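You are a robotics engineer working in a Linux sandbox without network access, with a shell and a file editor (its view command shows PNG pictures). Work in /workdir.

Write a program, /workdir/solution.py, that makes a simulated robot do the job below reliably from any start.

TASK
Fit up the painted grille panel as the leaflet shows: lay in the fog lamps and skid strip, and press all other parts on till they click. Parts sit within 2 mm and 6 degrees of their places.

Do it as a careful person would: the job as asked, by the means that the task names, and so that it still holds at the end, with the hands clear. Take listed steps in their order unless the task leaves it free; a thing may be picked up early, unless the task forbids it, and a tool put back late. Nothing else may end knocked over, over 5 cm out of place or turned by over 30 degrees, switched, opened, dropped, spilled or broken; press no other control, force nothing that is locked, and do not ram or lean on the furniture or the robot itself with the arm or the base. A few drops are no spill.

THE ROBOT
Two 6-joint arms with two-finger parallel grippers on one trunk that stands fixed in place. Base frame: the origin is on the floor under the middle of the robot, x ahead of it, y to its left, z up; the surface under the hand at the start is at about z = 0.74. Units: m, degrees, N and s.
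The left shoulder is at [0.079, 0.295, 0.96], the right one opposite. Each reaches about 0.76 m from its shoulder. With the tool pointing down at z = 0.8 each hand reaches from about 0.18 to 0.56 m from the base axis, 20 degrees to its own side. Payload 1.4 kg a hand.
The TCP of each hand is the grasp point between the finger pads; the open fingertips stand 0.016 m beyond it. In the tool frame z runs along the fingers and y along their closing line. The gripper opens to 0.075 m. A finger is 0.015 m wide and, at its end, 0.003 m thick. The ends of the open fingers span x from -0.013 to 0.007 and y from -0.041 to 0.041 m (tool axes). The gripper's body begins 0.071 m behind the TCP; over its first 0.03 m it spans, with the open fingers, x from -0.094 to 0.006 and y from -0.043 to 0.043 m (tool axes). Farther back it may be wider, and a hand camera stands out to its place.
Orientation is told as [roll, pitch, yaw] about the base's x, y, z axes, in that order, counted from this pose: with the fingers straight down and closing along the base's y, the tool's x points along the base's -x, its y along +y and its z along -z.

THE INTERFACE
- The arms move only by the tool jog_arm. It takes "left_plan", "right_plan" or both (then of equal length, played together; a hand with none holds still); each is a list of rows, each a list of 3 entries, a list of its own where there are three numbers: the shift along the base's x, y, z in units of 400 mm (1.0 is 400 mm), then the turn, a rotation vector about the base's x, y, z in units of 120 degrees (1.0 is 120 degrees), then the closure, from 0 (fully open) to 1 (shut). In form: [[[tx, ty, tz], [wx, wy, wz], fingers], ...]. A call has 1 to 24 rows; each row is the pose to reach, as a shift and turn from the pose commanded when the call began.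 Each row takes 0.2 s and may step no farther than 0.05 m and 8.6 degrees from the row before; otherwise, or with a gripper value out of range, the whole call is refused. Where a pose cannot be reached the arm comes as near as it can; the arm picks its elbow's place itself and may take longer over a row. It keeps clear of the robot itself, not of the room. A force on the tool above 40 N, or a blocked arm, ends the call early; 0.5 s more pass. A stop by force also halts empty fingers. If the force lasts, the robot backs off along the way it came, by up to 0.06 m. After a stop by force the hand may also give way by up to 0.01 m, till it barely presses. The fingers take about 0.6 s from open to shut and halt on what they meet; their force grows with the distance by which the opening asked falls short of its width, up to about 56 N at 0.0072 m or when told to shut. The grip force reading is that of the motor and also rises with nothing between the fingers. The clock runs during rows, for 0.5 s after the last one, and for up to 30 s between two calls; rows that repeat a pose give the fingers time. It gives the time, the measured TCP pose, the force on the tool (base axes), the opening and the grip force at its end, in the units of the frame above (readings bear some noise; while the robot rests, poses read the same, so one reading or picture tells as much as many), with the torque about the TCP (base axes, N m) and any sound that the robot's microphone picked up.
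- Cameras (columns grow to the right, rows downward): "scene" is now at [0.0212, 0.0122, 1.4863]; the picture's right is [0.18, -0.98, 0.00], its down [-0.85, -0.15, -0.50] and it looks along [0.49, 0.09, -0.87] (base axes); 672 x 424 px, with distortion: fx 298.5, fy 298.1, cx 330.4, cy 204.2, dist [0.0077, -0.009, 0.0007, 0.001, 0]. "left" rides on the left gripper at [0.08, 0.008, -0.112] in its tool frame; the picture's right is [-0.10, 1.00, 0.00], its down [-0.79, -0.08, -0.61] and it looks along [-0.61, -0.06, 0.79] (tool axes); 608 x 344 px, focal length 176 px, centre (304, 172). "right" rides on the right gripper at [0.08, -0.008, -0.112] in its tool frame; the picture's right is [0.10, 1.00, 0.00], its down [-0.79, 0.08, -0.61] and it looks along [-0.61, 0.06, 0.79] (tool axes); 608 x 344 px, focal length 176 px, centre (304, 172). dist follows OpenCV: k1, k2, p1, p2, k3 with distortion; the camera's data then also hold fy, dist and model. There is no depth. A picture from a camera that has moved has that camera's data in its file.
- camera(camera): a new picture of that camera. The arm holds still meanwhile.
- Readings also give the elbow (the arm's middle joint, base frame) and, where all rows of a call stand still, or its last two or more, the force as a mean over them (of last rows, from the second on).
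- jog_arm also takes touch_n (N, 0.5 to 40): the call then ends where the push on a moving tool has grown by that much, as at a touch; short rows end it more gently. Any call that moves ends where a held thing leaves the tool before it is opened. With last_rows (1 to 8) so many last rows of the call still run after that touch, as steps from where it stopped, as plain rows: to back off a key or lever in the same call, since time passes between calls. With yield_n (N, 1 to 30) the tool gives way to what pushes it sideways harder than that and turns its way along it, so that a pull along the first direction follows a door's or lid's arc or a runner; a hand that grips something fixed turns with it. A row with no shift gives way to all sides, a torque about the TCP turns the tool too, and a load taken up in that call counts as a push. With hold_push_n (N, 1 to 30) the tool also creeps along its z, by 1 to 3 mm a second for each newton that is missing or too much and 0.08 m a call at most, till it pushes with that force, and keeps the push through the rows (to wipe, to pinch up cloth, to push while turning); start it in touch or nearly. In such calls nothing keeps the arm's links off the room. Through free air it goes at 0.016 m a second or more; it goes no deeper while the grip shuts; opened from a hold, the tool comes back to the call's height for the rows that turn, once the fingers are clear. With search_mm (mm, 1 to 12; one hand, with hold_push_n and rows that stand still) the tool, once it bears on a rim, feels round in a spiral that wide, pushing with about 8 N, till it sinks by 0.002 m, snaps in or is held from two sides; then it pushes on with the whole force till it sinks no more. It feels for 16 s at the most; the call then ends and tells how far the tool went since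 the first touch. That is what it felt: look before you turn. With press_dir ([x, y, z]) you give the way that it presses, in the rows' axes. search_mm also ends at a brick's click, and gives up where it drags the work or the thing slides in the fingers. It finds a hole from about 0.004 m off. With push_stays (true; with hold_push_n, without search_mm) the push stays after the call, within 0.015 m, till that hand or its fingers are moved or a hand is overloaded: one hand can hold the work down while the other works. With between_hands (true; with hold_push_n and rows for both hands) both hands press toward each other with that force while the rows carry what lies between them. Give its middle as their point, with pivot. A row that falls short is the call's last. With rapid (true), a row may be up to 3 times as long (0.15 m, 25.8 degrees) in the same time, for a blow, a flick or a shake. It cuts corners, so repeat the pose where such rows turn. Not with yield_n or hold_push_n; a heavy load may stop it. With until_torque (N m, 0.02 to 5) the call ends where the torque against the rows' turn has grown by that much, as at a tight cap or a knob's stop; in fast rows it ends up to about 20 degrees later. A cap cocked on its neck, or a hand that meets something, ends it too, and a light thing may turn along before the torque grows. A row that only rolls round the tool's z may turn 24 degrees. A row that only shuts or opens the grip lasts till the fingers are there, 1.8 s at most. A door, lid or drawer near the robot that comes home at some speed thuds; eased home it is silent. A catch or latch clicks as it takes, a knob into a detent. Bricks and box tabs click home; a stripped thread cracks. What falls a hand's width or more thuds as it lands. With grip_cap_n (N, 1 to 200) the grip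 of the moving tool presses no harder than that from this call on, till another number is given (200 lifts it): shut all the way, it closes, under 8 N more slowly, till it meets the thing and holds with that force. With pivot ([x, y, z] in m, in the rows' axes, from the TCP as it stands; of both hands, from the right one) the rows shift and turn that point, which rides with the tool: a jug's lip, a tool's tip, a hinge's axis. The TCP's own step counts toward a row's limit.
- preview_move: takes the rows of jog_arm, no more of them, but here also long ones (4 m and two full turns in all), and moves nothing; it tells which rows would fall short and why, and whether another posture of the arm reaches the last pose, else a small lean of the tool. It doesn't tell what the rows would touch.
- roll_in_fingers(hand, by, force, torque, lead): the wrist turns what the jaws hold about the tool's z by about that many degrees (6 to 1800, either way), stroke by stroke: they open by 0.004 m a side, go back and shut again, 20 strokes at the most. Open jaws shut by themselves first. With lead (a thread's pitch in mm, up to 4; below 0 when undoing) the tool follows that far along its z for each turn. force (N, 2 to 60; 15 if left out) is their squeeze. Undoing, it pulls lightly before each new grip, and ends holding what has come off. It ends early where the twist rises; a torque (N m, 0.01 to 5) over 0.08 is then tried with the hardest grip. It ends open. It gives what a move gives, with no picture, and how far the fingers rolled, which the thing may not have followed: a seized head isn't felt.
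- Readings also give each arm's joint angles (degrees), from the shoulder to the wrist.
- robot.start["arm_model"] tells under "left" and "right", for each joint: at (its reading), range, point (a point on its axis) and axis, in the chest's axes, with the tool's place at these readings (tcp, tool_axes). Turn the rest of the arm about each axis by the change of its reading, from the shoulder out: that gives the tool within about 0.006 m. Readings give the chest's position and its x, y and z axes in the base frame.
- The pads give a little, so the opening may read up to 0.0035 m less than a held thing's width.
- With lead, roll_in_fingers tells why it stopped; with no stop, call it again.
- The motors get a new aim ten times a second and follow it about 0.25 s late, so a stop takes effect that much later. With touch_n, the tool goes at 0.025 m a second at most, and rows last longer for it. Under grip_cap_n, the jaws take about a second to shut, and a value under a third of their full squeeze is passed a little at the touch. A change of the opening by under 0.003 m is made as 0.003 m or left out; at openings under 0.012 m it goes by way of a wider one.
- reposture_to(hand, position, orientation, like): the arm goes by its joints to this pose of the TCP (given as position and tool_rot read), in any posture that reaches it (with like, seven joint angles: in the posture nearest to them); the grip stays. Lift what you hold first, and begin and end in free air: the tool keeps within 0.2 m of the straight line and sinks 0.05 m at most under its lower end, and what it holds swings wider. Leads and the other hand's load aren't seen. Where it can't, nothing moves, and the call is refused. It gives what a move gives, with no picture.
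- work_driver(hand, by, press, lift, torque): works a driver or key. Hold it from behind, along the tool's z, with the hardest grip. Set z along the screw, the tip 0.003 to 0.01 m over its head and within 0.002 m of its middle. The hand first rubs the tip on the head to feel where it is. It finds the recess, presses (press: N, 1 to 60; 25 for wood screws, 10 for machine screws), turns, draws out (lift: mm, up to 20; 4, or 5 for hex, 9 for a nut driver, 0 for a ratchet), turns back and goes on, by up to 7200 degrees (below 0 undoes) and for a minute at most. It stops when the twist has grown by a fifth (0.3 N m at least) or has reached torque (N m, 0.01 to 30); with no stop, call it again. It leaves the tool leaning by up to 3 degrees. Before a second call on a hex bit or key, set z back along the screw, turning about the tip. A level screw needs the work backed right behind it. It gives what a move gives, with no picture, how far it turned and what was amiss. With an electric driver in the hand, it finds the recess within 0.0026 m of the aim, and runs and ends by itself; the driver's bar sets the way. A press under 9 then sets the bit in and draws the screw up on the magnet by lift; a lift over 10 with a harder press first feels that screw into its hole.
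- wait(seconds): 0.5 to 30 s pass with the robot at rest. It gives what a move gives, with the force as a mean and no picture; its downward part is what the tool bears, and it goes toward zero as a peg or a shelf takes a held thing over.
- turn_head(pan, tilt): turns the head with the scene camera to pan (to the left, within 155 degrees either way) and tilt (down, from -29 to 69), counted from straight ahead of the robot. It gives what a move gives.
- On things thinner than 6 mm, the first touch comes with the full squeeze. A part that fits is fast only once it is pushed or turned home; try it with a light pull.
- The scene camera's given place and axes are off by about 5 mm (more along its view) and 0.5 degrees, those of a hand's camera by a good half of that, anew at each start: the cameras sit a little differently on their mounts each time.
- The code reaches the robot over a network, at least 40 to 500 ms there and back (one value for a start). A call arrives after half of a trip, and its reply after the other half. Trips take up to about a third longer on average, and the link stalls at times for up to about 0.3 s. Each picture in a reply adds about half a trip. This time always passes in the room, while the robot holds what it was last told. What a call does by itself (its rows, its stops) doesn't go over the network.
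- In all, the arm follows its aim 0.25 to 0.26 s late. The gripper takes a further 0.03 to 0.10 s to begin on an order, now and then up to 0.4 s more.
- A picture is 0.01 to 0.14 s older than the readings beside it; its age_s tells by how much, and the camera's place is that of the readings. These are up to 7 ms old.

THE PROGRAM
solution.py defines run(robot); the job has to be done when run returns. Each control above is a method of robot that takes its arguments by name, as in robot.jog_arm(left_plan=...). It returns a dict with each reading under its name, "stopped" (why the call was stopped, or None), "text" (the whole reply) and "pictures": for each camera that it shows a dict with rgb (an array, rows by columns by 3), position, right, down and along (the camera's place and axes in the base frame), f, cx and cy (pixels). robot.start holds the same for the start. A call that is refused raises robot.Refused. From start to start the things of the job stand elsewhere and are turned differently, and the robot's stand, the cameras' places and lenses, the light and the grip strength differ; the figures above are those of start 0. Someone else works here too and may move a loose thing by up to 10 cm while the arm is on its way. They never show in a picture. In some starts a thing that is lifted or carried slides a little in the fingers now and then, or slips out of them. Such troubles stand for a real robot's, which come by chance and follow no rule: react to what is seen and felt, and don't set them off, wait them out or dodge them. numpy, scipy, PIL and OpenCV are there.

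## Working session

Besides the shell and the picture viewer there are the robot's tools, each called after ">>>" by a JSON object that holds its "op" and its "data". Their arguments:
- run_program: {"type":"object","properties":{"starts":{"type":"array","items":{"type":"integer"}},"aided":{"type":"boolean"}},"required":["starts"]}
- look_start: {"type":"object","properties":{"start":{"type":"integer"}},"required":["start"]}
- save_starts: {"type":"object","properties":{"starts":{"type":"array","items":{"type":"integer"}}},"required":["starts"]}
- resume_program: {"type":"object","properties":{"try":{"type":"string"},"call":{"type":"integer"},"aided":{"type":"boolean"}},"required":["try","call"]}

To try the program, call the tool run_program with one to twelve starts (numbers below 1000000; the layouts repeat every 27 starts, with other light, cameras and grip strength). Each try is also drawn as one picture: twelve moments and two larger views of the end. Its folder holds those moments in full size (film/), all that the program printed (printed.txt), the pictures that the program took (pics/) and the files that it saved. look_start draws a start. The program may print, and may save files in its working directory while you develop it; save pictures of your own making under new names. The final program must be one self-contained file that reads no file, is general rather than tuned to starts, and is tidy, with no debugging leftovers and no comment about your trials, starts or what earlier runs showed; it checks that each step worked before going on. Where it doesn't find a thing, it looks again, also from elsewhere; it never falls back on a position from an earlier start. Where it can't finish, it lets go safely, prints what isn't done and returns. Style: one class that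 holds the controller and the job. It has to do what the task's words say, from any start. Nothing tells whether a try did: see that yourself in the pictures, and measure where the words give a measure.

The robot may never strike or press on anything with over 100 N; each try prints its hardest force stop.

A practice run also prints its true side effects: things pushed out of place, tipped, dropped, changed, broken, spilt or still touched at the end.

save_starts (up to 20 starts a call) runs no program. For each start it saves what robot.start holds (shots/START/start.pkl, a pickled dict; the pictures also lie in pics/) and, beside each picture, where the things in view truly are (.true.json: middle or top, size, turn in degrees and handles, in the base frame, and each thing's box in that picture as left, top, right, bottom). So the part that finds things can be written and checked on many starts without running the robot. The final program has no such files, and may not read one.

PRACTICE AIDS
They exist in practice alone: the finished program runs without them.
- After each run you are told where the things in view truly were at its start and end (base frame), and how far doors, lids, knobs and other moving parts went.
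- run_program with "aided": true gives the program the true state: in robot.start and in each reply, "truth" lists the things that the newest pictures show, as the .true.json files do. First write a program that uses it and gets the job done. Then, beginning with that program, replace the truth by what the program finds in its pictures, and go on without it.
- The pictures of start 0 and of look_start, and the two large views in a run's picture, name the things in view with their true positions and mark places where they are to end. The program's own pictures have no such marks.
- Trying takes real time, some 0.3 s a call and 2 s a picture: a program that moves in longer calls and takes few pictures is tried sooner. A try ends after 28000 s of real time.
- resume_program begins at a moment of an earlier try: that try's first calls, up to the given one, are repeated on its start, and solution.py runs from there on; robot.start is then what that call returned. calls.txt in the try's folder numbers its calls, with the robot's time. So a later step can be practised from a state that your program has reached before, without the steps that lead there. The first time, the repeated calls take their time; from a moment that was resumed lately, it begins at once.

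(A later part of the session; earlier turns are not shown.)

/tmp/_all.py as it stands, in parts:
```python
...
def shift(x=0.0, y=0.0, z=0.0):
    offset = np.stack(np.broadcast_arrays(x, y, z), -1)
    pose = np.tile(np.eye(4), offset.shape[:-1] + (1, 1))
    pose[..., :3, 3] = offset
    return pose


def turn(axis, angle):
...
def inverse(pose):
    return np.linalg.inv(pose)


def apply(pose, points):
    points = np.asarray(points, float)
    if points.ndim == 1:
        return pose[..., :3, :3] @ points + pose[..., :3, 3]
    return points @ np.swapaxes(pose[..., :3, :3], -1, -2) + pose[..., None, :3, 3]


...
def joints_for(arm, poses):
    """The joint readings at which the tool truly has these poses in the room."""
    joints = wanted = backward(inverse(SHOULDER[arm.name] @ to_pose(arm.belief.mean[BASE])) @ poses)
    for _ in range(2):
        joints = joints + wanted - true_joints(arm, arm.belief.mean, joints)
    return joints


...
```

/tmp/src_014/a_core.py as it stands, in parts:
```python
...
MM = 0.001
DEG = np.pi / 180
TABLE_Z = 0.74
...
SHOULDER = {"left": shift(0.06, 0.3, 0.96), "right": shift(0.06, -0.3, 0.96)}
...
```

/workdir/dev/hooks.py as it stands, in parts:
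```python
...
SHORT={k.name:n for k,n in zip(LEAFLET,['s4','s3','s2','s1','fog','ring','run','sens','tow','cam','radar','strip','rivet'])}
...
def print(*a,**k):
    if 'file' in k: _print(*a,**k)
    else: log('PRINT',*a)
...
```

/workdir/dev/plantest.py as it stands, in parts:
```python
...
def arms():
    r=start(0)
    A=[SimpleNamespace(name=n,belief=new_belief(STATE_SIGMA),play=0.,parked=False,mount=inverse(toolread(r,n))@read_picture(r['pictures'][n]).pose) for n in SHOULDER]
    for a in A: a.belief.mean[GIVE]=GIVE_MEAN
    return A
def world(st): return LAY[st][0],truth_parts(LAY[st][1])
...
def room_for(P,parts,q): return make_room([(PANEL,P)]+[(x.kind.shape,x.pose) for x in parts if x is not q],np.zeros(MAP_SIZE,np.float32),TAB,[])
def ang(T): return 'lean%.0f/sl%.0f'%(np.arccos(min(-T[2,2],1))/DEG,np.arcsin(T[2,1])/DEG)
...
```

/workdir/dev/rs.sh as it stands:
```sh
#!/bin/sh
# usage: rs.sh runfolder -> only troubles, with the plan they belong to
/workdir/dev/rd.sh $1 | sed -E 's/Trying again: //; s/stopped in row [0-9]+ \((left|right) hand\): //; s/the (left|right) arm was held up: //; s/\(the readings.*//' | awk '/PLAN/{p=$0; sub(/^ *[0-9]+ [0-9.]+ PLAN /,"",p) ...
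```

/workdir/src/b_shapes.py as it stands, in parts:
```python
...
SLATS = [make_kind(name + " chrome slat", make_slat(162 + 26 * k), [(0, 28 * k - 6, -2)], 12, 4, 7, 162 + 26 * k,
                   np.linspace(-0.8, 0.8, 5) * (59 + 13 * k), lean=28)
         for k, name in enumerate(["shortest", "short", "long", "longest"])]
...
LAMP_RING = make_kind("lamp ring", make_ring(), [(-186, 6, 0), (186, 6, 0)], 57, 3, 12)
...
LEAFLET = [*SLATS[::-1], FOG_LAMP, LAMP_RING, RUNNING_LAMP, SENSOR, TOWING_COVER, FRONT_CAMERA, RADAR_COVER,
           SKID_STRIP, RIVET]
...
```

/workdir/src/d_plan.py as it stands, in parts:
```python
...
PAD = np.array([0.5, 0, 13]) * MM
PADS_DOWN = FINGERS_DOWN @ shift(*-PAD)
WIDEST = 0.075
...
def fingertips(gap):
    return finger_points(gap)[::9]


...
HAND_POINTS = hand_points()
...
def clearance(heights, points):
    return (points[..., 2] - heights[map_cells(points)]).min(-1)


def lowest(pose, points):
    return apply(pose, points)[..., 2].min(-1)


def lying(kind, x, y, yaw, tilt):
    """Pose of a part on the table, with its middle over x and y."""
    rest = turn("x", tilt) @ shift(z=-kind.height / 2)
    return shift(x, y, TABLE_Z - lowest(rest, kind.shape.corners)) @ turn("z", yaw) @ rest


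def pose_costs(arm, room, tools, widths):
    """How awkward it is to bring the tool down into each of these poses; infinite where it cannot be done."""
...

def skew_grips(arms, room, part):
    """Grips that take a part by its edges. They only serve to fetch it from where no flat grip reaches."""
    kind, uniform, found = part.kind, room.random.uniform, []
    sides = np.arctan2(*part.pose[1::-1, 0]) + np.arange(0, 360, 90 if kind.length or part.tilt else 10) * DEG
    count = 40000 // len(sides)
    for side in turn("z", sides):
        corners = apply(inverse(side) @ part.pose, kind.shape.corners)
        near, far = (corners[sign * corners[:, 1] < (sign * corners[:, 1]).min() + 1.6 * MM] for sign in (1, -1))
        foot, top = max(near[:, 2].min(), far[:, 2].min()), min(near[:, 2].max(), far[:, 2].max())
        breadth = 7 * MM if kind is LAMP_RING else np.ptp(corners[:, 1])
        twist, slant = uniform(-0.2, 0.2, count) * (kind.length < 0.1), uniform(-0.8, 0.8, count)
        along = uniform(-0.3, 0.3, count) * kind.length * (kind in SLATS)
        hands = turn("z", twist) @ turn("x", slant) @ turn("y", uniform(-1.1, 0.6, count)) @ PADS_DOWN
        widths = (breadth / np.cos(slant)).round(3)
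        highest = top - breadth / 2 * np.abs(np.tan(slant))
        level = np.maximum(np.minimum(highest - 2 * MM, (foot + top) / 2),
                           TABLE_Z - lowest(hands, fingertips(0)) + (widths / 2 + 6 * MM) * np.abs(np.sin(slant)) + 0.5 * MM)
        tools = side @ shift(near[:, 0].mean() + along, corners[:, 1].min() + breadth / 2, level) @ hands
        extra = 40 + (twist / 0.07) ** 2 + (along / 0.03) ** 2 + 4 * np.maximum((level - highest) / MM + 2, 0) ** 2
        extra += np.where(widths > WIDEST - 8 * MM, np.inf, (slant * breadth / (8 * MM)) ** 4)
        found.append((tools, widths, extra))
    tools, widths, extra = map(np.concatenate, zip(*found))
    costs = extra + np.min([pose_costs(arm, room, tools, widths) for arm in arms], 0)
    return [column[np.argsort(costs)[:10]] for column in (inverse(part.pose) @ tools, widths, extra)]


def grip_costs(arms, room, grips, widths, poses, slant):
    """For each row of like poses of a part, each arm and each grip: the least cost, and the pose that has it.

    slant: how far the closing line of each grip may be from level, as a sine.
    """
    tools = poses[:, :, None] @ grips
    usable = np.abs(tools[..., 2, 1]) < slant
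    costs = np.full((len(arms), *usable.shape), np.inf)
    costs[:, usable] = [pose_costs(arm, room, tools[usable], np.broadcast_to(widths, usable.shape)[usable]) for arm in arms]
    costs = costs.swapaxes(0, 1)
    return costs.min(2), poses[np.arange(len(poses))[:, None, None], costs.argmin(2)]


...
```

View /workdir/v/a.png

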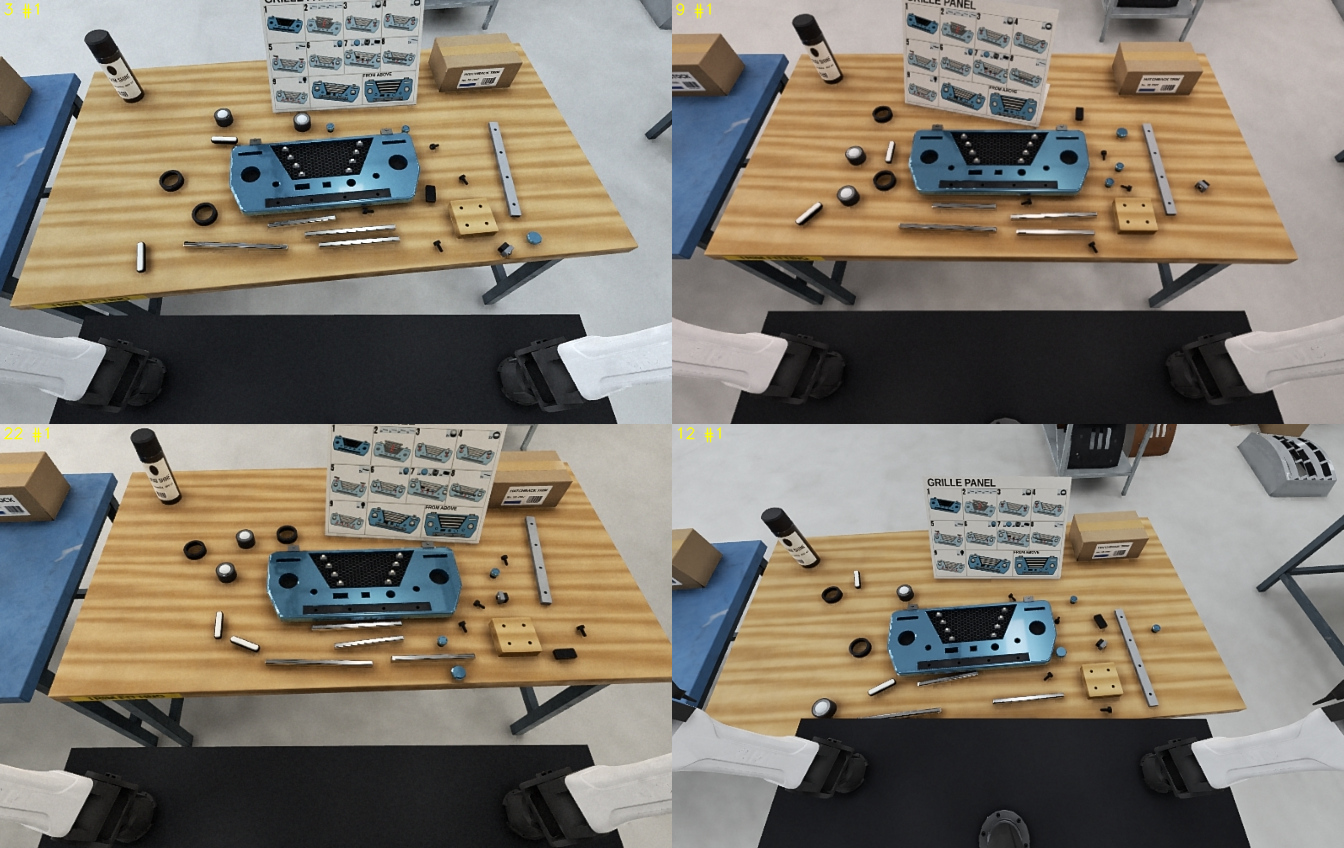

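```bash
cd /workdir && python3 - <<'E'
p='/workdir/src/d_plan.py'; s=open(p).read()
a=s.index('def skew_grips'); b=s.index('def grip_costs')
s=s[:a]+'''def skew_grips(arms, room, part):
    """Grips that take a part by its edges. They only serve to fetch it from where no flat grip reaches."""
    kind, uniform, count = part.kind, room.random.uniform, 30000
    bearings = room.random.choice([heading((part.pose - shoulder)[:, 3]) for shoulder in SHOULDER.values()], count)
    hands = (turn("z", bearings + uniform(-1.2, 1.2, count) ** 3) @ turn("y", uniform(-1.05, 0.5, count))
             @ turn("z", uniform(-2.1, 2.1, count)) @ PADS_DOWN)
    facing, slant = heading(hands[..., 1]) - 90 * DEG, np.arcsin(np.abs(hands[:, 2, 1]))
    twist = ((facing - heading(part.pose[:, 0]) + 45 * DEG) % (90 * DEG) - 45 * DEG) * bool(kind.length or part.tilt)
    sides = turn("z", facing - twist)
    x, y, z = apply(inverse(sides) @ part.pose, kind.shape.corners[ConvexHull(kind.shape.corners).vertices]).T
    walls = [y < y.min(0) + 1.6 * MM, y > y.max(0) - 1.6 * MM]
    foot, top = np.where(walls, z, 1).min(1).max(0), np.where(walls, z, 0).max(1).min(0)
    breadth = np.minimum(np.ptp(y, axis=0), 7 * MM if kind is LAMP_RING else 1)
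    widths = (breadth / np.cos(slant) + np.ptp(x, axis=0) * np.abs(twist) / 2).round(3)
    # The upper pad has to get below the top edge while the lower fingertip stays above the table.
    highest = top - breadth / 2 * np.tan(slant)
    level = np.maximum(np.minimum(highest - 2 * MM, (foot + top) / 2),
                       TABLE_Z + 0.5 * MM - lowest(hands, fingertips(0)) + (widths / 2 + 3 * MM) * np.sin(slant))
    level += np.maximum(highest + MM - level, 0) * uniform(0, 1, count) ** 2
    along = uniform(-0.3, 0.3, count) * kind.length * (kind in SLATS)
    tools = sides @ shift(np.average(x, 0, walls[0]) + along, y.min(0) + breadth / 2, level) @ hands
    extra = 40 + (twist * max(kind.length, 0.03) / (5 * MM)) ** 2 + (along / 0.03) ** 2
    extra += np.where(widths > WIDEST - 8 * MM, np.inf, 4 * np.maximum((level - highest) / MM + 2.5, 0) ** 2)
    chosen = np.flatnonzero(extra < 400)
    costs = extra[chosen] + np.min([pose_costs(arm, room, tools[chosen], widths[chosen]) for arm in arms], 0)
    return [column[chosen[np.argsort(costs)[:10]]] for column in (inverse(part.pose) @ tools, widths, extra)]


'''+s[b:]
s=s.replace('''def lying(''','''def heading(vectors):
    return np.arctan2(vectors[..., 1], vectors[..., 0])


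def lying(''')
open(p,'w').write(s)
E
cat > /tmp/t.py <<'E'
__name__='x'
exec(open('/workdir/dev/plantest.py').read())
A=arms(); R=np.random.default_rng(0)
for st,name,x in ((3,'fog',.713),(3,'sens',.697),(9,'radar',.76),(9,'ring',.766),(22,'ring',.759),(22,'fog',.735),(11,'cam',.695),(23,'cam',.7),(12,'s3',.18)):
  for filled in (0,1):
    P,parts=world(st); q=min([p for p in parts if SHORT[p.kind.name]==name],key=lambda p:abs(p.pose[0,3]-x))
    if filled:
        for kind in LEAFLET:
            if kind is q.kind: break
            for k,o in enumerate([p for p in parts if p.kind is kind]): o.pose=P@kind.seats[k]
    room=room_for(P,parts,q); t=time.time(); G,W,X=skew_grips(A,room,q); T=q.pose@G
    C=np.array([pose_costs(a,room,T,W) for a in A]); a=A[C[:,0].argmin()]
    print(st,name,'filled',filled,ang(T[0]),'w',W[0],'extra',X[:3],'cost',C.min(0)[:3],'level %.1f'%((apply(T[0],PAD)[2]-TABLE_Z)/MM),'head %.1f'%(clearance(room.coarse,apply(T[0],HAND_POINTS))/MM),(joints_for(a,T[0])/DEG).round(),'%.1fs'%(time.time()-t))
E
OMP_NUM_THREADS=1 timeout 500 python3 /tmp/t.py; dev/rs.sh 014_start3 | head -20
```

```text
3 fog filled 0 lean58/sl24 w 0.053 extra [196.08 282.23 313.12] cost [113.52  96.96  91.09] level 19.9 head 6.8 [-12.  82.  33.  16. -40. -60.] 0.4s
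3 fog filled 1 lean58/sl24 w 0.053 extra [196.08 282.23 321.87] cost [113.52  96.96  96.5 ] level 19.9 head 6.8 [-12.  82.  33.  16. -40. -60.] 0.3s
3 sens filled 0 lean53/sl31 w 0.024 extra [ 77.36 116.67 129.31] cost [127.12 116.4  117.79] level 15.3 head 6.4 [-22.  82.  33.  15. -25. -61.] 0.4s
3 sens filled 1 lean43/sl43 w 0.028 extra [289.91 259.44 339.34] cost [132.43 165.31 123.9 ] level 16.9 head 4.1 [ -25.   81.   35.   22.  -13. -102.] 0.4s
9 radar filled 0 lean54/sl-14 w 0.037 extra [115.53 164.11 194.66] cost [74.17 75.98 81.54] level 13.1 head 7.2 [ 7. 80. 39.  5.  2. 19.] 0.2s
9 radar filled 1 lean54/sl-14 w 0.037 extra [115.53 164.11 194.66] cost [74.17 75.98 81.54] level 13.1 head 7.2 [ 7. 80. 39.  5.  2. 19.] 0.2s
9 ring filled 0 lean37/sl33 w 0.008 extra [40. 40. 40.] cost [80.88 83.34 86.26] level 10.8 head 17.9 [   1.   77.   43.   21.    1. -114.] 0.3s
9 ring filled 1 lean55/sl1 w 0.007 extra [40. 40. 40.] cost [52.01 64.96 68.25] level 14.6 head 5.5 [  6.  80.  38.   6. -11.  -9.] 0.3s
22 ring filled 0 lean42/sl-42 w 0.009 extra [40.   40.06 40.  ] cost [108.65 120.4  130.55] level 10.6 head 8.9 [-11.  80.  38.  18.   4.  99.] 0.3s
22 ring filled 1 lean42/sl-42 w 0.009 extra [40.   40.06 40.  ] cost [108.65 120.4  130.55] level 10.6 head 8.9 [-11.  80.  38.  18.   4.  99.] 0.3s
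22 fog filled 0 lean51/sl-0 w 0.048 extra [40. 40. 40.] cost [30.03 32.98 35.84] level 14.5 head 17.8 [-10.  75.  45.   9.  16.  14.] 0.3s
22 fog filled 1 lean51/sl-0 w 0.048 extra [40. 40. 40.] cost [30.03 32.98 35.84] level 14.5 head 17.8 [-10.  75.  45.   9.  16.  14.] 0.3s
11 cam filled 0 lean54/sl-17 w 0.037 extra [60.65 53.44 56.75] cost [120.32 138.02 139.53] level 15.1 head 11.1 [26. 80. 38.  6.  3. 23.] 0.3s
11 cam filled 1 lean54/sl-17 w 0.037 extra [60.65 53.44 56.75] cost [125.66 138.02 139.53] level 15.1 head 5.7 [26. 80. 38.  6.  3. 23.] 0.3s
23 cam filled 0 lean43/sl10 w 0.033 extra [49.09 43.03 46.08] cost [60.71 70.07 67.27] level 14.9 head 4.1 [ 13.  78.  34.  25. -13. -29.] 0.3s
23 cam filled 1 lean41/sl20 w 0.032 extra [46.08 44.95 45.64] cost [72.97 74.14 77.94] level 15.4 head 7.1 [ 12.  77.  35.  26. -11. -44.] 0.3s
12 s3 filled 0 lean42/sl11 w 0.036 extra [181.41 245.39 371.25] cost [ 87.94 115.89 124.27] level 13.7 head 5.5 [ 62.  58.  73.  73.  36. 111.] 0.4s
12 s3 filled 1 lean42/sl11 w 0.036 extra [181.41 245.39 371.25] cost [ 87.94 115.89 124.27] level 13.7 head 5.5 [ 62.  58.  73.  73.  36. 111.] 0.4s
 153 267.4 the fog lamp isn't where it was. <plan> fog left cost 25 at [735. 304.5] [ 0 -52 -9] -> [ 0 -52 21] w48 seat
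 162 289.9 the fog lamp isn't where it was. <plan> fog left cost 68 at [735. 304.5] [ 0 -48 3] -> [ 0 -48 36] w48 seat
 171 316.2 the fog lamp isn't where it was. <plan> fog left cost 88 at [733.5 303. ] [ 0 -56 -32] -> [ 0 -56 21] w48 seat
 180 343.0 the fog lamp isn't where it was. <plan> fog left cost 139 at [735. 304.5] [ 0 -56 -39] -> [ 0 -56 21] w48 seat
 209 396.1 the fog lamp is out of reach. <inserted fog> fog left cost 167 at [735. 304.5] [ 0 -48 -5] -> [ 0 -48 36] w48 seat
 215 411.3 the fog lamp is out of reach. <SURVEY #61> 
 217 417.4 the fog lamp is out of reach. <SURVEY #62> 
 219 423.8 the fog lamp is out of reach. <SURVEY #63> 
 221 429.9 the fog lamp is out of reach. <SURVEY #64> 
 223 436.2 the fog lamp is out of reach. <SURVEY #65> 
 225 442.6 LOOKROUND fog lamp
 270 588.6 no fog lamp is in sight. <LOOKROUND fog> 
 270 588.6 GAVEUP fog lamp
 427 875.4 the parking sensor isn't where it was. <plan> sens right cost 0 at [ 327. -399.] [ 0 0 77] -> [ 0 0 -84] w22 seat
 440 909.7 the fingers met something beside the parking sensor. <inspected #118> sens right cost 385 at [702. 0.] [-43 -1 125] -> [-43 -1 144] w27 STOP [342. 269.]
 446 924.1 LOOKROUND parking sensor
 487 1055.9 the parking sensor isn't where it was. <plan> sens right cost 0 at [ 328.5 -397.5] [ 0 0 -98] -> [ 0 0 -84] w22 seat
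 492 1066.0 LOOKROUND parking sensor
 514 1141.8 out of reach. <LOOKROUND parking> 
 520 1153.4 LOOKROUND parking sensor
```

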